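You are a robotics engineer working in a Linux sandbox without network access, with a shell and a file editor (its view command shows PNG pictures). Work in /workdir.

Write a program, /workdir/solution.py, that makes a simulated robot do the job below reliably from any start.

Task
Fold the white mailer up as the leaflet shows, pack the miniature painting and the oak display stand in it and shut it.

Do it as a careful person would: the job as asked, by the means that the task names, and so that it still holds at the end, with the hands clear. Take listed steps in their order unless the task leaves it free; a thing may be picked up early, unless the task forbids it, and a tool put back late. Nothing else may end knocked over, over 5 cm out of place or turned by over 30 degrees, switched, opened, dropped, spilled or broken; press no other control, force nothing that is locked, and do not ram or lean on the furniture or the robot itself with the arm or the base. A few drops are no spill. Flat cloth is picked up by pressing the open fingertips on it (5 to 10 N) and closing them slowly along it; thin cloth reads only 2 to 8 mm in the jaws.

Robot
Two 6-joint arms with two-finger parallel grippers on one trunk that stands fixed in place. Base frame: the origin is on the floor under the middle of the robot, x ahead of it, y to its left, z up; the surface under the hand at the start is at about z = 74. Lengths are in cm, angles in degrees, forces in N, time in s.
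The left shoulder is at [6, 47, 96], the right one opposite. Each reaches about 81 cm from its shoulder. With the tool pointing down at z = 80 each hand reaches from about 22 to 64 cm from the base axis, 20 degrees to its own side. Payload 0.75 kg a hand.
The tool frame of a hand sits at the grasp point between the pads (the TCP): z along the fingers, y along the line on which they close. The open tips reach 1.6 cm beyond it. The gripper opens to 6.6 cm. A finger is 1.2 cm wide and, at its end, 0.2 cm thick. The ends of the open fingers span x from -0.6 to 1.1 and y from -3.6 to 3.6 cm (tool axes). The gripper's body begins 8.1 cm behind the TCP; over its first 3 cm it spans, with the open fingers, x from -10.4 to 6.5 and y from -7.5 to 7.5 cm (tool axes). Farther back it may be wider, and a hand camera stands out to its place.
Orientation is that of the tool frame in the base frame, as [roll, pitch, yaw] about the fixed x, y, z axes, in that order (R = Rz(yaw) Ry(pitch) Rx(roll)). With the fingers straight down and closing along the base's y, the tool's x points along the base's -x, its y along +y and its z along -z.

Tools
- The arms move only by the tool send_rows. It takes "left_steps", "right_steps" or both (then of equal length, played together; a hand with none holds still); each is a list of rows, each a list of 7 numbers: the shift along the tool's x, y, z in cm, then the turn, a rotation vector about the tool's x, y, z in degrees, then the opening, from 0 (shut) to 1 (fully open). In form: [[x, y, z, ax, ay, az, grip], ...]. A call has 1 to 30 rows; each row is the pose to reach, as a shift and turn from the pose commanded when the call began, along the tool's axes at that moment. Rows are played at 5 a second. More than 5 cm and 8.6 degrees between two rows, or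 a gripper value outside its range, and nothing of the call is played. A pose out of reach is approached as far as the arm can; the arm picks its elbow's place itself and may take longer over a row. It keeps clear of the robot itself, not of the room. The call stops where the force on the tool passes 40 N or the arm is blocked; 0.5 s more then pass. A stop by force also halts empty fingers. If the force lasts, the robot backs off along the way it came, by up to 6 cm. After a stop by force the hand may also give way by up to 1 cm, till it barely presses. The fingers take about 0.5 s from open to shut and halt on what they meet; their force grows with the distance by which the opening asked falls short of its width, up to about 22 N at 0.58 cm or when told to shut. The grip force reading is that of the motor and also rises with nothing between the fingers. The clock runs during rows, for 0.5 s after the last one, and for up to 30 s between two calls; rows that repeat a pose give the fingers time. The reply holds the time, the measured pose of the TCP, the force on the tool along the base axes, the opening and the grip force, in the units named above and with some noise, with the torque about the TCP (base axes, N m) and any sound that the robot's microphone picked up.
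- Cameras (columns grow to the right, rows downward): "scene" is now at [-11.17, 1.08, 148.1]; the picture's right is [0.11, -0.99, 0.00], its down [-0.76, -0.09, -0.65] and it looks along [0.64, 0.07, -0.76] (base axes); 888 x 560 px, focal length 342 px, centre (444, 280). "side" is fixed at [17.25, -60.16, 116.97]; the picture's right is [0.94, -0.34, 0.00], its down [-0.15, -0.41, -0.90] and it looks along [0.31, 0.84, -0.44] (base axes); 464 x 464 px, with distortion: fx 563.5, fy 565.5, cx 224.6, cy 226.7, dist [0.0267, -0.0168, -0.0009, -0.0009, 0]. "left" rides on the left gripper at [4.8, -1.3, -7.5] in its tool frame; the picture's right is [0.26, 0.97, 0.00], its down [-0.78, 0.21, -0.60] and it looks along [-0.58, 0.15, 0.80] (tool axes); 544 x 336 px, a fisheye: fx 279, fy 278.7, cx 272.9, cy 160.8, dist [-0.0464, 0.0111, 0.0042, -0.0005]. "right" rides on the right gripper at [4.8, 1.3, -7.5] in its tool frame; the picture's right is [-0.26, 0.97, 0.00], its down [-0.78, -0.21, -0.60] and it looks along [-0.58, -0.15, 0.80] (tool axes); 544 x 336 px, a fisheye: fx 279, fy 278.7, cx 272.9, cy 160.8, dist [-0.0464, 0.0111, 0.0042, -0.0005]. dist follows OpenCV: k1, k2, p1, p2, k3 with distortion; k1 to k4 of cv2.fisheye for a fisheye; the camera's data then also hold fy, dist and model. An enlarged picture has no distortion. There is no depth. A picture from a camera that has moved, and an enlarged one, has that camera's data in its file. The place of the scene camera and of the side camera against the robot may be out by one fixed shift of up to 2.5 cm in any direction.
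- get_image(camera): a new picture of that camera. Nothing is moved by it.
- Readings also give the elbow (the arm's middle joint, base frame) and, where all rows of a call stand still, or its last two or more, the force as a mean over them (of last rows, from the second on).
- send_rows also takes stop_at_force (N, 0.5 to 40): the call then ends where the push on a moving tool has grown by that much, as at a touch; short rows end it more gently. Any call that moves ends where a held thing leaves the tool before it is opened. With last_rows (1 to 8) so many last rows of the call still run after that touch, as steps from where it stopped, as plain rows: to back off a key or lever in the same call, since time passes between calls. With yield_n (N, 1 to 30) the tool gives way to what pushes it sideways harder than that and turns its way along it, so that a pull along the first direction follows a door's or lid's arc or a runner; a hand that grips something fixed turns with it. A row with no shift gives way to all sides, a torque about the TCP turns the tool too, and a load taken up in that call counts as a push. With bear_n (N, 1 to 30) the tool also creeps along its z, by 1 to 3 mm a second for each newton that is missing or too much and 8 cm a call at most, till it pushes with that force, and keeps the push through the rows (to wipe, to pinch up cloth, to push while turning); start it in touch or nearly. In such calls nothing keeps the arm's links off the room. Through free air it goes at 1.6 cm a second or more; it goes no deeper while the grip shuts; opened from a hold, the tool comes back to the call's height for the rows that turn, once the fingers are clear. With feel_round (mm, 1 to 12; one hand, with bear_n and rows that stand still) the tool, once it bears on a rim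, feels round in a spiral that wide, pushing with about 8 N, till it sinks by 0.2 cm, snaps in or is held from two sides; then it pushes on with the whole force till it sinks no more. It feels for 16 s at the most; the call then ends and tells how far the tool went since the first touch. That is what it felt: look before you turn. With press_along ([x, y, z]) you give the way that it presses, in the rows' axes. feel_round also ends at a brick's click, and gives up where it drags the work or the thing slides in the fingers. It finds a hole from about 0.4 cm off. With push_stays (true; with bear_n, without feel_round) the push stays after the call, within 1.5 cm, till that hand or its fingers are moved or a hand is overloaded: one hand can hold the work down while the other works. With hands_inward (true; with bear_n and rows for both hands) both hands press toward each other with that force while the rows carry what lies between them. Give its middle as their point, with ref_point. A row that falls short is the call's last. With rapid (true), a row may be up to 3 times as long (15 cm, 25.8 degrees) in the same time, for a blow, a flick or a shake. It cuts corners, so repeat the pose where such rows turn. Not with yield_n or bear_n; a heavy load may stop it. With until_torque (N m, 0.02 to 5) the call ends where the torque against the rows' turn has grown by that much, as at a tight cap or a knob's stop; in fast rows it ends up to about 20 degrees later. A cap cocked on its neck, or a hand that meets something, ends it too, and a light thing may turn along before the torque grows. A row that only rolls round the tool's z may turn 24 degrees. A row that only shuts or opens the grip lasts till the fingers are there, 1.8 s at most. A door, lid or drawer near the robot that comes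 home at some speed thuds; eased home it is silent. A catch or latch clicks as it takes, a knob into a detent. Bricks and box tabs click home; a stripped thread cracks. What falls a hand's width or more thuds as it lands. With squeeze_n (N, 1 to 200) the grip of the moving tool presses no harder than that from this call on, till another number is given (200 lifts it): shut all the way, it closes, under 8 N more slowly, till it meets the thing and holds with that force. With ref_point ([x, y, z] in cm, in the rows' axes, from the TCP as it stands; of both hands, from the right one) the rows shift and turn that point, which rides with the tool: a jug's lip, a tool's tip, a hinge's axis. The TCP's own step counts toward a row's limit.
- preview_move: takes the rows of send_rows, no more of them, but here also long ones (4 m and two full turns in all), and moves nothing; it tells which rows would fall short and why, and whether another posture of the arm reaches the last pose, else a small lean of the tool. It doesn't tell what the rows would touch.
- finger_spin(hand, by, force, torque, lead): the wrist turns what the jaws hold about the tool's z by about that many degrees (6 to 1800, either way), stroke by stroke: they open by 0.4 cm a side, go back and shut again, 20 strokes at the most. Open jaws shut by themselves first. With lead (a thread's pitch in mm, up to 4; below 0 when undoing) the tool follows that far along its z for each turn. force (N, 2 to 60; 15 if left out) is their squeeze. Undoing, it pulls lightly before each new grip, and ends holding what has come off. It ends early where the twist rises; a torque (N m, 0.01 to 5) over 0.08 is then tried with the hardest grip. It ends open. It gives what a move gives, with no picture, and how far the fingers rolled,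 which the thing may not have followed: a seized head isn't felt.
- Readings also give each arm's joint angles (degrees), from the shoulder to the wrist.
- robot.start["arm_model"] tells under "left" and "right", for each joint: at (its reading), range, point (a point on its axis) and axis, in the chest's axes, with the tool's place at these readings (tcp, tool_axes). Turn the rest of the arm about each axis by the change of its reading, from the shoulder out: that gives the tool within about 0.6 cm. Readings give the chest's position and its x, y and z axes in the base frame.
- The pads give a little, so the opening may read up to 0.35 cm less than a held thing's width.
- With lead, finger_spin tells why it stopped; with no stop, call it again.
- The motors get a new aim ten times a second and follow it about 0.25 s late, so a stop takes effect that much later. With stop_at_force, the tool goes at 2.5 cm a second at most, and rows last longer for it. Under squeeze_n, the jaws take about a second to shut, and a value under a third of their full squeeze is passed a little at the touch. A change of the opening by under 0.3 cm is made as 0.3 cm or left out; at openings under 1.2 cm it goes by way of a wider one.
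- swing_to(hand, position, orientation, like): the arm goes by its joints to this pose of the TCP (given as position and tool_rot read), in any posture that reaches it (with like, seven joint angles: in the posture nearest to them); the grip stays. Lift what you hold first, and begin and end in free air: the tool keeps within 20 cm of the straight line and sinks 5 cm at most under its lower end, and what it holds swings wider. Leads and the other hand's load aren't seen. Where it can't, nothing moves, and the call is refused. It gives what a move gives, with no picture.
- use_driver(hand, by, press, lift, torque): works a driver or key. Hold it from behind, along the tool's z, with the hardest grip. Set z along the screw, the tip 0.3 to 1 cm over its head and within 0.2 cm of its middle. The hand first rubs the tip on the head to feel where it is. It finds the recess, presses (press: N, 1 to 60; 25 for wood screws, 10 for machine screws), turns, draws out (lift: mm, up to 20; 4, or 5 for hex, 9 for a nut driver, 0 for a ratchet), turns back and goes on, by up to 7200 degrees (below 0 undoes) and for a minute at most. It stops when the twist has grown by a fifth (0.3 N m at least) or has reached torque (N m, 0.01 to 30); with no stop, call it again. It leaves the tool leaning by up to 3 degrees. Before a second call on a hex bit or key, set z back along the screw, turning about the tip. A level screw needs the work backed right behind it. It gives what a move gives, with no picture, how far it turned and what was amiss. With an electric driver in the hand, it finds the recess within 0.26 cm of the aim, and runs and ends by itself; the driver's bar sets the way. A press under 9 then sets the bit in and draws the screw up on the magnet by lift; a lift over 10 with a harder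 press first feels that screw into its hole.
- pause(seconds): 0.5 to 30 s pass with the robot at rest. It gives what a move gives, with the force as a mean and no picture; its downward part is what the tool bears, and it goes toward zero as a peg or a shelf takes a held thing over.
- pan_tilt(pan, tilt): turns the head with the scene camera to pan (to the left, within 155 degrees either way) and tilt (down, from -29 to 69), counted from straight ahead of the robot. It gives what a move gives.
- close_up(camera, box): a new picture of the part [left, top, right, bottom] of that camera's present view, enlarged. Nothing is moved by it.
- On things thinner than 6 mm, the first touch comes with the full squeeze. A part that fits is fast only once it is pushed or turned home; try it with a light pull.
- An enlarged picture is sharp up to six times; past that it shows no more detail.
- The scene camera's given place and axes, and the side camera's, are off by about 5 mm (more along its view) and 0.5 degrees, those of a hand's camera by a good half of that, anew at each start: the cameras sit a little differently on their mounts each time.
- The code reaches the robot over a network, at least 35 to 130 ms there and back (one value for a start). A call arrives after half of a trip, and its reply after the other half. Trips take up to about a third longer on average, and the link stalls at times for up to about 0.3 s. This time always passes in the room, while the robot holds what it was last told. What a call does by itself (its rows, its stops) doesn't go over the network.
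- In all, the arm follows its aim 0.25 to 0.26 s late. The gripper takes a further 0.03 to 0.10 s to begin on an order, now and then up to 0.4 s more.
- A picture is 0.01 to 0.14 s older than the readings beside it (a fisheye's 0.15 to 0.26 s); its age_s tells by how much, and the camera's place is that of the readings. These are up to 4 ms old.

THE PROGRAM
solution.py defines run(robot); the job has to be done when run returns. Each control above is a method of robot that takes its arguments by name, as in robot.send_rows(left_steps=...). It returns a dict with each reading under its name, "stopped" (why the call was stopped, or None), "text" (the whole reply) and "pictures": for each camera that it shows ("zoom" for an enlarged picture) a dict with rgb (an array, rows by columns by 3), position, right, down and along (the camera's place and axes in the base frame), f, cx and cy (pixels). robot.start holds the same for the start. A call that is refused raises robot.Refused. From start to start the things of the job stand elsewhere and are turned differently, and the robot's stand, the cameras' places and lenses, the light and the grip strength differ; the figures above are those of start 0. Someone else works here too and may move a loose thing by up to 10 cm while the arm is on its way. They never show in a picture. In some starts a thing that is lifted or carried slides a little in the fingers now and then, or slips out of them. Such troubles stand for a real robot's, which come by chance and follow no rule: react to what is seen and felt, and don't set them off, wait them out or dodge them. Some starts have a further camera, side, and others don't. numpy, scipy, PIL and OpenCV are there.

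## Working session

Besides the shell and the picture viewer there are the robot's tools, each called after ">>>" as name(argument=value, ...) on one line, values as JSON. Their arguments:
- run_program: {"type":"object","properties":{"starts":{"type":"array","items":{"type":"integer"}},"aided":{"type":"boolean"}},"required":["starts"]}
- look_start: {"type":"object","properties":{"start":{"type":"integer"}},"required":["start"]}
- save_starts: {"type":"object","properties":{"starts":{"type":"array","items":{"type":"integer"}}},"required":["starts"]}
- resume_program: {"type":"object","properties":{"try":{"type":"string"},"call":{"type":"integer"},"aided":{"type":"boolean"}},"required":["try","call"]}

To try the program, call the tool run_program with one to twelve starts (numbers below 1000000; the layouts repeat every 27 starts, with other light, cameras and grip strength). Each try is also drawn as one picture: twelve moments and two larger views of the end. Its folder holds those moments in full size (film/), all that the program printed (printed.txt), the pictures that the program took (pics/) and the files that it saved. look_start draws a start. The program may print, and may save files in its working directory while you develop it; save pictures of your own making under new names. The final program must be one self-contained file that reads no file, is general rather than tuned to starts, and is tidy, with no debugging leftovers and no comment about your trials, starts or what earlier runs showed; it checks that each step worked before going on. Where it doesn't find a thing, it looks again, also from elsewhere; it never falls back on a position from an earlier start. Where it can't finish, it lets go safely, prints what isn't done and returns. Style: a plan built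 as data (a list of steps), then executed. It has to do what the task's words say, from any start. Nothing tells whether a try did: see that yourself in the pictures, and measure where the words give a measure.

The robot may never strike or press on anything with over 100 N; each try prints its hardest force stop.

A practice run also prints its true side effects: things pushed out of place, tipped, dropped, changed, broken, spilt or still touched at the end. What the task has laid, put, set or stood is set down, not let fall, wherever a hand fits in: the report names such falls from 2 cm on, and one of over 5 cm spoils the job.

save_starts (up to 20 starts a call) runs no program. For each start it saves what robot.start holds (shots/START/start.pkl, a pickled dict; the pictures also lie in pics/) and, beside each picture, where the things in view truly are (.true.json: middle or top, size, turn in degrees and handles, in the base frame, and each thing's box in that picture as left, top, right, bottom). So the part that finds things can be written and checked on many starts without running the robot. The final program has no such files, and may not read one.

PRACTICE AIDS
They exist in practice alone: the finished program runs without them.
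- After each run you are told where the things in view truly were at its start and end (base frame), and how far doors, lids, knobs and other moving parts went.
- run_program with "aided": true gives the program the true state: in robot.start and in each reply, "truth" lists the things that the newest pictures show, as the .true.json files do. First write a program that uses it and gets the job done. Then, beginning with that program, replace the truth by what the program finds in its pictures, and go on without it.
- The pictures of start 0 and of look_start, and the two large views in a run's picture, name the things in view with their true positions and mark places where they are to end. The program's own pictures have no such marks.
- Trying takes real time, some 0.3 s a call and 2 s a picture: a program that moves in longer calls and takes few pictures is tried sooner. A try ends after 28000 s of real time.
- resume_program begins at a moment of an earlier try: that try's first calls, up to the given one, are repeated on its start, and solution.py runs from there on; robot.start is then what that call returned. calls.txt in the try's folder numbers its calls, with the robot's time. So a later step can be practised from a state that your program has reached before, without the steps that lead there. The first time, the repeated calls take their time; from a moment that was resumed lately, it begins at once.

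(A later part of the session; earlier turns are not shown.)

```bash
cd /workdir; sed -n 261,500p dev/job.py
```

```text
        self.act({'right': [free, replace(free, at=free.at+self.axes@[0.5, -2.5, 7.5]), replace(free, at=free.at+self.axes@[22, -5, 11])]}, step=3.); rep(self, 'left', 'left')
        self.act({'left': swing(112, angle)}); rep(self, 'over', 'left')
        self.last = self.robot.pause(seconds=wait); rep(self, 'held', 'left')
        self.act({'left': swing(angle, 83)}); rep(self, 'back', 'left'); self.state.update(back=82, lid=-3)
        self.move({'left': [self.lid_grip(83, 0, 5.5), self.lid_grip(83, 0, 5.5), self.lid_grip(83, 0, 5.5, 9)]})
        self.aside(*HANDS); self.disturbed(1, 3)
        self.look('scene', back=8, lid=8, front=4, **{'left back ear': 8, 'right back ear': 8, 'left wing': 8})

    def steady(self, hand):
        s = SIDE[hand]
        self.hold(hand, (s*3.6, -2.2), pose(s, 17, -3, 180), 12)

    def fold_ears(self, hand, angle=140, wait=30):
        s = SIDE[hand]; self.steady(OTHER[hand])
        for end, e, tools in (('back', 1, [(50, -13, -88), (43, -22, -90), (47, -28, -100)]), ('front', -1, [(42, -5, 0), (45, -7, 0), (45, -8, 0)])):
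            keys = [(a, (s*13., e*8.3), pose(s, *tool)) for a, tool in zip((0, 70, 140), tools)]
            last = self.fold(hand, f'{hand} {end} ear', keys, angle, wait, [(s*6, e*1.5, 8), (s*4, e*1.5, 3), (0, e*1.2, 0)])
            self.move({hand: [replace(last, at=last.at+self.axes@v) for v in ([s*2, 0, 1], [s*6, 0, 7])]})
        self.rise(*HANDS); self.aside(*HANDS); self.disturbed(0.7, 3)
        self.look('scene', front=4, back=4, lid=4, **{f'{hand} front ear': 10, f'{hand} back ear': 10})

    def brace(self, hand):
        """Holds both walls upright: the fingers pull the back ear down, and the hand's camera block bears on the front wall."""
        s = SIDE[hand]

        def at(y, z, tilt, gap, **more):
            return self.aim([s*8.99, y, z], pose(s, 0, -tilt, -90), gap, **more)
        self.steady(OTHER[hand]); self.travel({hand: [at(1.3, 8, 45, 3.), at(1.3, 1.8, 45, 3.)]}); rep(self, 'near', hand)
        for _ in range(1+(self.state['back'] < 80)):
            self.act({hand: [replace(self.arms[hand].aim, push=np.zeros(3), gap=3., bite=0.), at(3.9, 1.8, 45, 3.)]}, step=0.6); rep(self, 'in', hand)
            self.act({hand: at(3.9, 1.8, 45, THICK, bite=1.5)}, squeeze_n=22, hold=3); rep(self, 'pinch', hand)
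            self.act({hand: at(3.65, 1.35, 41, THICK, bite=1.5, push=6)}, step=0.3); rep(self, 'pulled', hand)
        self.state.update(front=91, back=92)
        self.rise(OTHER[hand]); rep(self, 'alone', hand)

    def clamp(self, hand):
        """Holds the box by its front wall, which this sets upright."""
        s = SIDE[hand]; R = pose(s, 16, 0, 180)
        self.travel({hand: self.aim([s*3.5, -6.5, 10], R, 4.5)}); self.move({hand: self.aim([s*3.5, -6.5, 1.8], R, 4.5)}, free=True)
        self.act({hand: [self.aim([s*3.5, -HINGE, 1.8], R, 2.), self.aim([s*3.5, -HINGE, 1.8], R, THICK, bite=1.5)]}, squeeze_n=22, hold=3); self.state['front'] = 90
        self.act({hand: self.aim([s*3.5, -HINGE, 1.8], R, THICK, bite=1.5, push=10)}); rep(self, 'clamp', hand)

    def unclamp(self, hand):
        aim = replace(self.arms[hand].aim, push=np.zeros(3))
        self.move({hand: [aim, replace(aim, gap=3., bite=0.)]}, hold=2)

    def side_path(self, hand, shapes, y=-1.8):
        """Aims for a fingertip on the inner wall. A shape holds the three creases' angles, the hand's lean, the tip's distance from
        the inner crease, its push inward and down, and the room that the other finger leaves behind the outer wall."""
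        s = SIDE[hand]; aims = []
        for i in np.arange(0, len(shapes)-0.9, 1/3):
            outer, top, inner, tilt, reach, inward, down, spare = (np.interp(i, range(len(shapes)), v) for v in np.array(shapes, float).T)
            R = pose(s, tilt, np.interp(tilt, [8, 30], [-24, -10]), -90); side = int(np.sign(-s*R[0, 1])); shape = {f'{hand} outer': outer, f'{hand} top': top}
            aim = self.against(f'{hand} inner', inner, (s*(15.92+reach), y), R, side=side, **shape)
            axes, origin = placed({**self.state, **shape})[f'{hand} outer']
            span = np.max(side*(aim.at-origin-np.array([[s*15.22, 0, -THICK/2], [s*13, 0, -THICK/2]])@axes.T)@aim.R[:, 1])
            aims.append(replace(aim, at=np.array([*aim.at[:2], max(aim.at[2], TABLE+0.9)]), gap=0. if np.isnan(spare) else float(np.clip(span+spare, 3*(outer < 89), OPEN)),
                                push=self.axes@[-s*inward, 0, -down], note={**shape, f'{hand} inner': inner}))
        return aims

    def raise_side(self, hand):
        s = SIDE[hand]; shut = np.nan
        path = self.side_path(hand, [(0, 0, 18, 38, 5., 0, 0, shut), (8, 6, 36, 38, 4.4, 1, 0, shut), (29, 9, 42, 38, 4., 1, 0, shut), (57, 10, 44, 38, 4., 1, 0, shut), (88, 10, 42, 38, 4.2, 1.5, 0, shut)])
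        self.travel({hand: replace(path[0], at=path[0].at+self.axes@[s*2, 0, 6])}); self.move({hand: replace(path[0], at=path[0].at+self.axes@[s*1.5, 0, 0])}, free=True)
        for a in range(0, 12, 3):
            self.act({hand: path[a:a+4]}, step=1.); rep(self, f'up {a}', hand)
        self.act({hand: [replace(a, at=a.at+self.axes@[s*k/6, 0, k/5]) for k, a in enumerate(path[:4:-1])]+[replace(path[5], at=path[5].at+self.axes@[s*4, 0, 1])]}); rep(self, 'off', hand)
        self.state.update({f'{hand} outer': 45, f'{hand} top': 1, f'{hand} inner': 24})

    def wall_grip(self, hand, gap, z=1.5, **more):
        s = SIDE[hand]
        return self.aim([s*8.97, -1.2, z], pose(s, 0, -23, -90), gap, **more)

    def fold_side(self, hand):
        s = SIDE[hand]
        path = self.side_path(hand, [(38, 1, 24, 52, 1.5, 0, 0, 1), (65, 4, 28, 42, 1.5, 1, 0, 1), (90, 5, 30, 32, 1.5, 2, 1, 1), (91, 15, 52, 26, 1.5, 7, 4, 1), (91, 45, 55, 20, 1.8, 6, 6, 0.8),
                                     (91, 72, 58, 14, 2.4, 3, 6, 0.5), (90, 88, 58, 8, 3.5, 0, 4, 0.3), (90, 92, 62, 2, 5., 0, 2, 0.2)], y=-1.2)
        self.travel({hand: replace(path[0], at=path[0].at+self.axes@[s*2, 0, 0])})
        for a, b in zip((0, 13, 16, 19), (13, 16, 19, 22)):
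            self.act({hand: path[a:b]}, step=1., squeeze_n=12); rep(self, f'side {b}', hand)
        self.state.update({f'{hand} {k}': 90 for k in ('outer', 'top', 'inner')})
        for z in (1.5, 1.7, 1.9):
            self.act({hand: replace(self.wall_grip(hand, 0.9, z, bite=1.), side=0)}, hold=3, squeeze_n=22); rep(self, 'squeeze', hand)
            if self.arms[hand].gap < 1.05:
                break
        self.act({hand: self.wall_grip(hand, 0.9, z-0.4, bite=1., push=8)}, hold=1); rep(self, 'down', hand)

    def pull_back_wall(self, hand):
        """Sets the back wall upright by its ear."""
        s = SIDE[hand]; R = pose(s, 3, -28, -90)
        self.travel({hand: self.aim([s*9.3, 1, 10], R, 4.)}); self.move({hand: [self.aim([s*9.3, 2.4, 7], R, 4.), self.aim([s*9.3, 2.4, 3.6], R, 4.)]}, free=True); rep(self, 'in', hand)
        self.act({hand: self.aim([s*9.1, 2.4, 3.6], R, THICK, bite=1.5)}, squeeze_n=22, hold=3); rep(self, 'pinch', hand)
        self.act({hand: self.aim([s*9.1, 1.6, 2.5], rot('x', 10)@R, THICK, bite=1.5, push=8)}, step=0.3); self.state['back'] = 90; rep(self, 'pulled', hand)

    def leave_side(self, hand):
        s = SIDE[hand]; grip = self.wall_grip(hand, 2.5)
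        self.move({hand: [replace(self.arms[hand].aim, push=np.zeros(3)), grip]}, hold=1); rep(self, 'open', hand)
        wide = replace(grip, gap=OPEN, at=grip.at+self.axes@[s*0.5, -1.3, 3])
        self.act({hand: [wide, replace(wide, at=wide.at-7*wide.R[:, 2]+self.axes@[s*1.5, 0, 0])]}); rep(self, 'out', hand)

    def press_top(self, hand, y=1.):
        """One finger stands behind the outer wall; the other lies on the wall's top and presses it down."""
        s = SIDE[hand]; R = pose(s, 60, -10, -90); side = int(np.sign(s*R[0, 1]))

        def behind(x, z, gap, **more):
            return self.aim([s*x, y, z], R, gap, side, **more)
        self.travel({hand: [behind(17, 9, OPEN), behind(14, 2.8, OPEN)]})
        self.act({hand: [behind(11.3, 2.7, OPEN), behind(9.6, 2.3, OPEN)]}, step=1.); rep(self, 'behind', hand)
        self.act({hand: behind(9.6, 2.3, 4.4)}, squeeze_n=22); rep(self, 'on', hand)
        for push in (8, 14, 20):
            self.act({hand: behind(9.6, 2., 4.1, bite=0.5, push=push)}, hold=1); rep(self, f'press {push}', hand)

    def push_inner(self, hand, y=-2.1):
        """Pushes the lower edge of the far side's inner wall home."""
        s = -SIDE[hand]; far = OTHER[hand]; R = pose(-s, 31, -5, 113); shape = {f'{far} outer': 90, f'{far} top': 85}
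        path = [replace(self.against(f'{far} inner', angle, (s*20.3, y), R, force=force, **shape), note={**shape, f'{far} inner': angle}) for angle, force in ((30, 0), (45, 0), (60, 0), (72, 4), (84, 8), (95, 8))]
        self.travel({hand: replace(path[0], at=path[0].at+self.axes@[-s*2, 0, 2])})
        for part in (path[:3], path[3:4], path[4:5], path[5:]):
            self.act({hand: part}, step=0.7); rep(self, 'push', hand, far)

    def box_grip(self, hand, gap, z=3.6, **more):
        s = SIDE[hand]
        return self.aim([s*8.97, -2.4, z], pose(s, 0, -20, 90), gap, **more)

    def hold_box(self, hand):
        """Holds the folded box by a side wall."""
        self.travel({hand: self.box_grip(hand, 3.5, 10)}); self.move({hand: self.box_grip(hand, 3.5)}, free=True)
        self.act({hand: self.box_grip(hand, 1., bite=1.5)}, squeeze_n=22, hold=3); self.act({hand: self.box_grip(hand, 1., bite=1.5, push=8)}); rep(self, 'holds', hand)

    def free_box(self, hand):
        self.move({hand: [self.box_grip(hand, 1., bite=1.5), self.box_grip(hand, 3.5)]}, hold=2); self.move({hand: self.box_grip(hand, 3.5, 10)}); self.aside(hand)

    def tuck_grip(self, hand, angle, gap, out=0., **more):
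        s = SIDE[hand]; axes, origin = placed({**self.state, 'tuck': angle})['tuck']; R = axes@frame([-s*cosd(10), -sind(10), 0], Y)
        return Aim(origin+axes@[s*5.6, 25.6, 0]-out*R[:, 2], R, gap, note=dict(tuck=angle), **more)

    def fold_tuck(self, hand, angle=110):
        def swing(a, b):
            return [self.tuck_grip(hand, t, THICK, bite=1.5) for t in np.linspace(a, b, 12)]
        self.travel({hand: self.tuck_grip(hand, 0, 4., 6)}); self.move({hand: self.tuck_grip(hand, 0, 4.)}, free=True); rep(self, 'in', hand)
        self.act({hand: self.tuck_grip(hand, 0, THICK, bite=1.5)}, squeeze_n=22, hold=3); rep(self, 'pinch', hand)
        self.act({hand: swing(0, angle/2)}); rep(self, 'half', hand)
        self.act({hand: swing(angle/2, angle)}); rep(self, 'over', hand); self.state['tuck'] = rest = 0.45*angle
        self.act({hand: swing(angle, rest)}); rep(self, 'back', hand)
        self.move({hand: [self.tuck_grip(hand, rest, 3.), self.tuck_grip(hand, rest, 3.), self.tuck_grip(hand, rest, 3., 7)]}); rep(self, 'out', hand)

    def wing_grip(self, hand, angle, gap, out=0., **more):
        s = SIDE[hand]; name = f'{hand} wing'; axes, origin = placed({**self.state, name: angle})[name]; R = axes@frame([-s*cosd(24), -sind(24), 0], -Y)
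        return Aim(origin+axes@[s*10.9, 17.9, 0]-out*R[:, 2], R, gap, note={name: angle}, **more)

    def bend_wing(self, hand, angle=120, wait=10):
        name = f'{hand} wing'; start = self.state.get(name, 0.); rest = 0.73*(angle-25)
        def roll(a, b):
            return [self.wing_grip(hand, t, THICK, bite=1.5) for t in np.linspace(a, b, 12)]
        near = self.wing_grip(hand, start, 4., 6); away = self.away(hand); high = replace(near, at=away.at+(HAND+TIP[2])*(near.R-away.R)[:, 2])
        self.aside(hand); self.swing(hand, high, flipped=True); self.move({hand: near}, step=3., free=True); rep(self, 'swung', hand)
        self.move({hand: self.wing_grip(hand, start, 4.)}, free=True); rep(self, 'in', hand)
        self.act({hand: self.wing_grip(hand, start, THICK, bite=1.5)}, squeeze_n=22, hold=3); rep(self, 'pinch', hand)
        self.act({hand: roll(start, angle)}); rep(self, 'over', hand); self.last = self.robot.pause(seconds=wait)
        self.act({hand: roll(angle, rest)}); self.move({hand: self.wing_grip(hand, rest, 3.)}, hold=1); self.state[name] = rest
        self.move({hand: [self.wing_grip(hand, rest, 3., 6), high]}, step=3., spin=7.5); rep(self, 'out', hand)
        self.swing(hand, self.away(hand))

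    def wing_squeeze(self, hand, angle, off=0.):
        """One fingertip on the wing's outer face, the other behind the lid."""
        s = SIDE[hand]; name = f'{hand} wing'; R = pose(s, 62, 0, 180); side = -int(np.sign(R[1, 1]))
        aim = self.against(name, angle, (s*12.1, 17.6), R, side=side, off=off); axes, origin = placed(self.state)['lid']
        return replace(aim, gap=float(np.clip((aim.at-origin)@axes[:, 2]+THICK/2+np.interp(angle, [100, 135], [0.8, 0]), 0, OPEN)), note={name: angle})

    def fold_wings(self, angle=160, wait=12):
        start = min(self.state[f'{hand} wing'] for hand in HANDS)
        def both(a, b, off=0.):
            return {hand: [self.wing_squeeze(hand, t, off) for t in np.linspace(a, b, int(abs(b-a)/7)+2)] for hand in HANDS}
        self.travel(both(start, start, 5)); self.move(both(start, start, 1), free=True); rep(self, 'near', *HANDS)
        for a, b in ((start, 90), (90, 130), (130, angle)):
            self.act(both(a, b), step=1., squeeze_n=22); rep(self, f'to {b}', *HANDS)
        self.last = self.robot.pause(seconds=wait); rest = 0.73*(angle-25)
        ways = {}
        for hand, arm in self.arms.items():
            behind = replace(arm.aim, at=arm.aim.tip(-arm.aim.side), side=-arm.aim.side, gap=OPEN-0.6); wide = replace(behind, at=behind.at+self.axes@[0, 0.6, 0], gap=OPEN)
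            ways[hand] = [behind, wide, wide, replace(wide, at=wide.at+self.axes@[SIDE[hand]*10, 0, 2])]
        self.act(ways); rep(self, 'out', *HANDS)
        self.state.update({f'{hand} wing': rest for hand in HANDS})

    def cup(self, hand, lid, tuck, x=1.5, slant=58., reach=2.8, back=3.):
        """One finger on the lid and the other on the tuck flap, with the crease between them."""
        s = SIDE[hand]; shape = dict(lid=lid, tuck=tuck); panels = placed({**self.state, **shape}); spots = dict(lid=(s*x, 22.5-back), tuck=(s*x, 22.5+reach))
        ends = {name: panels[name][1]+panels[name][0]@[*spot, 0] for name, spot in spots.items()}
        for _ in range(3):
            across = unit((ends['tuck']-ends['lid'])@self.axes*[0, 1, 1]); inward = np.cross(X, across)
            R = frame(cosd(slant)*inward-s*sind(slant)*X, -s*X); side = int(np.sign(R[:, 1]@across))
            aims = {name: self.against(name, shape[name], spots[name], R, side=k*side, **{other: shape[other]}) for name, other, k in (('lid', 'tuck', -1), ('tuck', 'lid', 1))}
            ends = {name: aim.at for name, aim in aims.items()}
        return replace(aims['lid'], gap=np.linalg.norm(ends['tuck']-ends['lid']), note=shape)

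    def press_side(self, hand, y=0.):
        s = SIDE[hand]; R = pose(s, 45, 0, -90)
        self.travel({hand: self.aim([s*15, y, 10], R, 0)}); self.disturbed(0.3, 1); self.look(hand, lid=3, tuck=8, **{'left wing': 5, 'right wing': 5}); self.move({hand: [self.aim([s*11, y, 7.5], R, 0), self.aim([s*9.05, y, 7], R, 0)]}, free=True)
        self.act({hand: [self.aim([s*9.05, y, 6.3], R, 0), self.aim([s*9.05, y, 6.3], R, 0, push=12)]}, step=0.5); rep(self, 'on side', hand)

    def leave(self, hand):
        aim = replace(self.arms[hand].aim, push=np.zeros(3))
        self.move({hand: [aim, replace(aim, at=aim.at+UP*0.5), replace(aim, at=aim.at+self.axes@[SIDE[hand]*7, 0, 4])]}); self.aside(hand)

    def lid_path(self, hand, cupped):
        """The finger on the lid presses it home, while the other rolls away from the tuck flap and over the front wall."""
        s = SIDE[hand]; A, B = self.axes.T@cupped.R, pose(s, 50, -8, 180)
        return [replace(self.against('lid', lid, (s*1.5, 19.5), A@turn(f*rotvec(A.T@B)), gap, cupped.side, force=force), note=dict(lid=lid, tuck=np.interp(lid, [70, 90], [105, 90])))
                for lid, f, gap, force in ((72, 0.45, 4.1, 2), (74, 0.85, 5., 2), (77, 1, OPEN, 2), (85, 1, OPEN, 2), (91, 1, OPEN, 3), (91, 1, OPEN, 10))]

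    def shut(self, hand, steep=120):
        s = SIDE[hand]; path = [self.cup(hand, lid, np.interp(lid, [12, 30, 45, 58, 64, 70], [80, 100, steep-4, steep, steep-1, steep-5])) for lid in (12, 21, 30, 38, 45, 52, 58, 63, 67, 70)]
        self.travel({hand: replace(path[0], at=path[0].at+self.axes@[s*3, 5, 5])})
        for part in (path[:1], path[1:3], path[3:5], path[5:7], path[7:8], path[8:]):
            self.act({hand: part}, step=1.); rep(self, 'cup', hand)
        for part in self.lid_path(hand, path[-1]):
            self.act({hand: part}, step=0.7); rep(self, 'press', hand)
        self.last = self.robot.pause(seconds=15); self.state.update(lid=90, tuck=90)
        self.rise(hand); rep(self, 'off', hand)

    def pack(self, hand, centre, yaw, width, place):
        arm = self.arms[hand]; s = SIDE[hand]; R = pose(s, 0, -15, 90)
        ways = [rot('z', yaw+turned-90)@R for turned in (0, 180)]
        def room(R):
            q = arm.solve(Aim(centre+0.55*UP, R))
            return -99 if q is None else np.minimum(q-LOW, HIGH-q).min()
        take = max(ways, key=room)
        self.travel({hand: Aim(centre+8*UP, take)}); self.move({hand: Aim(centre+2.5*UP, take)}, free=True); self.act({hand: Aim(centre+0.55*UP, take)}, step=0.7)
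        self.act({hand: Aim(centre+0.55*UP, take, width, bite=1.)}, squeeze_n=14, hold=3); rep(self, 'taken', hand)
        self.rise(hand, height=10)
        def at(y, z, gap=width, bite=1.):
            return self.aim([place[0], y, z], R, gap, bite=bite)
        self.travel({hand: [replace(at(-4, 10), at=self.origin+self.axes@[s*19, -4, 10]), at(-3, 10)]}); self.move({hand: at(place[1], 7.5)}, step=1., free=True); rep(self, 'over', hand)
        self.act({hand: at(place[1], 0.85)}, step=0.7); rep(self, 'set', hand)
        self.act({hand: at(place[1], 0.85, width+0.6, 0.)}, hold=2); self.act({hand: at(place[1], 4, width+0.6, 0.)}, step=1.); self.move({hand: at(place[1]-2, 12, width+0.6, 0.)}); self.aside(hand)
```

```bash
cd /workdir; cat dev/mock.py; cat dev/tools.py; cat dev/e13.py
```

```text
"""mock.py [start] [first step]: runs solution.py on an ideal arm; prints reach, joint margins and clearances per step."""
import sys, pickle, numpy as np
G = {'__name__': 'sol'}; exec(open('/workdir/solution.py').read(), G); G.pop('SAVED', None); globals().update({k: v for k, v in G.items() if not k.startswith('__')})
def boxpts(x, y, b, d=1.0):
    g = np.stack(np.meshgrid(*[np.linspace(u, v, max(2, int(abs(v-u)/d)+1)) for u, v in (x, y, b)]), -1).reshape(-1, 3); g[:, 2] = 1.62-g[:, 2]; return g
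def body(h, gap):
    f = []
    for b in np.arange(2., 8.9, 0.5):
        c = min(b, 5.7)
        for s in (-1, 1): f += [(x, s*(gap/2+y), 1.62-b) for x in np.linspace(-0.19-0.32*c, 0.85+0.19*c, 4) for y in (0.08*c, 0.1+0.45*c)]
    return dict(finger=np.array(f), rail=boxpts((-3.2, 3.2), (-7.5, 7.5), (8.8, 11.8)), d405=boxpts((-10.4, -3), (-2.5, 2.5), (11, 15.5)),
                cam=boxpts((3, 6.5), (-3, .5) if h == 'left' else (-.5, 3), (9, 11)), wrist=boxpts((-2.8, 2.8), (-2.8, 2.8), (11.8, 24), 1.4))
def panel_dist(P, state, names, pl):
    best = (99, names[0])
    for n, (R, p) in pl.items():
        if n not in names: continue
        b = (P-p)@R; poly = OUTLINES[n].astype(np.float32); dd = np.hypot(b[:, 2], np.linalg.norm(np.maximum(0, np.maximum(poly.min(0)-b[:, :2], b[:, :2]-poly.max(0))), axis=1)); near = np.argsort(dd)[:12]; near = near[dd[near] < 2]
        for v in b[near]:
            d = np.hypot(max(0, -cv2.pointPolygonTest(poly, (float(v[0]), float(v[1])), True)), v[2])-0.15
            if d < best[0]: best = (d, n)
    return best
class Mock:
    Refused = Exception
    def __init__(s, st):
        s.start = st; s.t = 0; s.pose = {h: (np.array(st[h+'_position']), rpy(st[h+'_tool_rot'])) for h in HANDS}; s.gap = dict.fromkeys(HANDS, 6.6)
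        s.q = {h: np.delete(np.array(st[h+'_joint angles'], float), 2) for h in HANDS}; s.worst = {}; s.job = None
    def reply(s):
        r = dict(time=s.t, stopped=None, text='', pictures={})
        for h in HANDS:
            r.update({h+'_position': s.pose[h][0], h+'_tool_rot': Rot.from_matrix(s.pose[h][1]).as_euler('xyz', degrees=True), h+'_finger_gap': s.gap[h], h+'_joint angles': np.insert(s.q[h], 2, 0), h+'_contact_force': [0, 0, 0], h+'_gripper_force': 5})
        return r
    def note(s, key, v, what=''):
        if v < s.worst.get(key, (1e9,))[0]: s.worst[key] = (v, f'{what}@{s.job.axes.T@(s.pose[s.h][0]+s.pose[s.h][1]@TIP-s.job.origin).round(0)}'.replace(' ', '') if 0 else f'{what}@'+','.join(f'{c:.0f}' for c in s.job.axes.T@(s.pose[s.h][0]+s.pose[s.h][1]@TIP-s.job.origin)))
    def check(s, hands):
        pl = placed(s.job.state); hands = HANDS
        pts = {h: {k: v@s.pose[h][1].T+s.pose[h][0] for k, v in body(h, s.gap[h]).items()} for h in HANDS}
        for h in HANDS:
            j = chain(h, s.q[h])[2]; line = np.concatenate([np.linspace(j[1], j[2], 12), np.linspace(j[2], j[3], 14)])
            pts[h]['arm'] = (line[:, None]+3.5*np.array([[1, 0, 0], [-1, 0, 0], [0, 1, 0], [0, -1, 0], [0, 0, 1], [0, 0, -1]])).reshape(-1, 3)[24:]
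        for h in hands:
            s.h = h; q = s.q[h]; m = np.minimum(q-LOW, HIGH-q); s.note(h[0]+' limit', m.min(), f'j{m.argmin()}'); s.note(h[0]+' q4', abs(q[4]))
            s.note(h[0]+' stretch', 60.6-np.linalg.norm(chain(h, q)[2][3]-SHOULDER[h]))
            for k, P in pts[h].items():
                if k != 'finger': s.note(h[0]+' table', P[:, 2].min()-74, k)
                s.note(h[0]+' plate', np.hypot(np.maximum(P[:, 0]-17, 0), np.maximum(P[:, 2]-83.3, 0)).min(), k)
                s.note(h[0]+' counter', np.hypot(np.maximum(P[:, 1]+38, 0), np.maximum(P[:, 2]-91, 0)).min(), k)
                s.note(h[0]+' leaflet', 62-P[:, 0].max(), k)
                for n in PANELS:
                    d, n = panel_dist(P, s.job.state, [n], pl); s.note(h[0]+' '+n.replace(' ', '_')+(' fcard' if k == 'finger' else ' card'), d, k)
        from scipy.spatial import cKDTree
        A, B = (np.concatenate(list(pts[h].values())) for h in HANDS); s.note('hands', cKDTree(A).query(B)[0].min())
    def send_rows(s, left_steps=None, right_steps=None, **o):
        st = {h: (r, *s.pose[h]) for h, r in (('left', left_steps), ('right', right_steps)) if r}
        n = len(next(iter(st.values()))[0])
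        for i in range(n):
            for h, (r, p, R) in st.items():
                s.pose[h] = (p+R@r[i][:3], R@turn(r[i][3:6])); s.q[h] = ik(h, *s.pose[h], s.q[h]); s.gap[h] = s.job.arms[h].aim.gap if 0 else max(r[i][6]*6.6, 0)
            keep = dict(s.job.state)
            for h in st:
                tip = s.pose[h][0]+s.pose[h][1]@TIP; a = min(NOTED[h], key=lambda a: np.linalg.norm(a.tip()-tip))
                if a.note and np.linalg.norm(a.tip()-tip) < 0.5: s.job.state.update({k: max(v, keep.get(k, 0)) if PANELS[k][0] else v for k, v in a.note.items()})
            if s.on and (i % 2 or i == n-1): s.check(list(st))
            s.job.state = keep
        s.t += n*0.2+0.5; return s.reply()
    def swing_to(s, hand, position, orientation, like):
        q0, q1 = s.q[hand], np.delete(np.array(like), 2)
        for f in np.linspace(0.1, 1, 10):
            s.q[hand] = q0+f*(q1-q0); s.pose[hand] = chain(hand, s.q[hand])[:2]
            if s.on: s.check([hand])
        s.t += 3; return s.reply()
    def get_image(s, camera): return s.start
    def pause(s, seconds): s.t += seconds; return {**s.reply(), 'truth': s.start['truth']}
st = pickle.load(open(f'/workdir/shots/{sys.argv[1]}/start.pkl', 'rb'))
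import json; st['truth'] = json.load(open(f'/workdir/shots/{sys.argv[1]}/pics/000_scene.true.json'))
if isinstance(st['truth'], dict): st['truth'] = next(v for v in st['truth'].values() if isinstance(v, list))
G['SAG'][:] = 0; G['LAG'][:] = 0; G['STIFF'][:] = 1e9
for k in ('rep', 'zoom', 'sync'): G[k] = lambda *a, **k: None
J = G['Job']; J.look = J.find_mounts = lambda *a, **k: None; J.disturbed = J.look; G['Rig'].send = G['_send']
NOTED = {}; _rows = G['Arm'].rows
def rows(self, aims): NOTED[self.name] = aims; return _rows(self, aims)
G['Arm'].rows = rows
m = Mock(st); j = m.job = J(m); m.on = False; LIM = {'limit': 8, 'q4': 15, 'stretch': 4.5, 'table': 1.2, 'plate': 1.5, 'counter': 2, 'leaflet': 2, 'card': 0.9, 'fcard': 0.1, 'hands': 2.5}
MOVING = G.get('MOVING', {})
for name, step in G['STEPS']:
    m.on = m.on or len(sys.argv) < 3 or name == sys.argv[2]; m.worst = {}; m.moving = MOVING.get(name, ())
    try: step(j)
    except Failed as e:
        import traceback; print('FAILED', name, e, [f'{f.name}:{f.lineno}' for f in traceback.extract_tb(e.__traceback__)][1:-1]); break
    finally:
        if m.on: print(f'{name} t={m.t:.0f}:', '; '.join(f'{k} {v:.1f} {w}' for k, (v, w) in m.worst.items() if v < LIM[k.split()[-1]]))
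import json, glob, os, pickle
for _n in ('core', 'vis', 'eyes'): exec(open(f'/workdir/dev/{_n}.py').read())
def load(png):
    d = json.load(open(png[:-4]+'.json')); d['rgb'] = cv2.imread(png)[..., ::-1].copy(); return d
def draw(shape, state, scale=1.5, reach=0.12):
    view = shape.view; px, _, _, _, drop, shown = shape.across(state, reach)
    im = cv2.resize(view.rgb[..., ::-1].astype(np.uint8), None, fx=scale, fy=scale, interpolation=cv2.INTER_CUBIC)
    for p, on, vis in zip(px, drop.max(1) > 0.12, shown):
        if vis: cv2.circle(im, tuple(int(v) for v in (p*scale-0.5)*16), 22, (0, 200, 0) if on else (0, 0, 255), -1, cv2.LINE_AA, 4)
    return im
def true_state(things):
    st = {}
    for t in things:
        if t['name'] == 'white mailer': st.update(x=t['centre'][0], y=t['centre'][1], yaw=t['yaw'])
        if 'now' in t: st[t['name'][13:].replace('wall top', 'top').replace(' wall', '').replace('lid wing', 'wing').replace(' flap', '')] = t['now']
    return st
def grid(ims, cols, w):
    ims = [cv2.resize(i, (w, int(w*ims[0].shape[0]/ims[0].shape[1])), interpolation=cv2.INTER_AREA) for i in ims]
    while len(ims) % cols: ims.append(ims[0]*0)
    cv2.imwrite('/workdir/tmp/a.png', np.vstack([np.hstack(ims[i:i+cols]) for i in range(0, len(ims), cols)]))
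def run(robot):
    j = Job(robot); restore(j); h = 'left'; arm = j.arms[h]
    def tell(tag): say(tag, arm.read()[0]-arm.command[0], j.last['time'], arm.gap, arm.force)
    r = robot.preview_move(left_steps=[[0, 0, 0, 0, 0, 0, 1], [0, 0, 3, 0, 0, 0, 1]]); say({k: v for k, v in r.items() if k in ('text', 'stopped')}, list(r))
    j.hold_box(h); tell('hold')
    def same():
        p, R = arm.command[:2]
        try:
            j.last = robot.swing_to(hand=h, position=p.tolist(), orientation=Rot.from_matrix(R).as_euler('xyz', degrees=True).tolist(), like=np.insert(arm.joints(), 2, 0).tolist()); say([l for l in j.last['text'].split('\n') if not l.startswith(('left_', 'right_', 'chest', 'head'))])
        except robot.Refused as e: say('refused', e)
        tell('swung')
    same(); j.free_box(h)
    j.hold(h, (-16, 0), pose(-1, 17, -3, 180), 12); tell('table'); same()
    j.move({h: j.aim([-16, 0, 1.5], pose(-1, 17, -3, 180), 0)}); tell('up'); same()
    say(j.move({h: j.aim([-16, 0, -2], pose(-1, 17, -3, 180), 0)}, stop_at_force=8)); tell('stop'); say(arm.read()[0])
    for z in (3, 6, 3): j.move({h: j.aim([-16, 0, z], pose(-1, 17, -3, 180), 0)}); tell(z)
    same()
    for z in (6, 3): j.move({h: j.aim([-16, 0, z], pose(-1, 17, -3, 180), 0)}); tell(z)
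```

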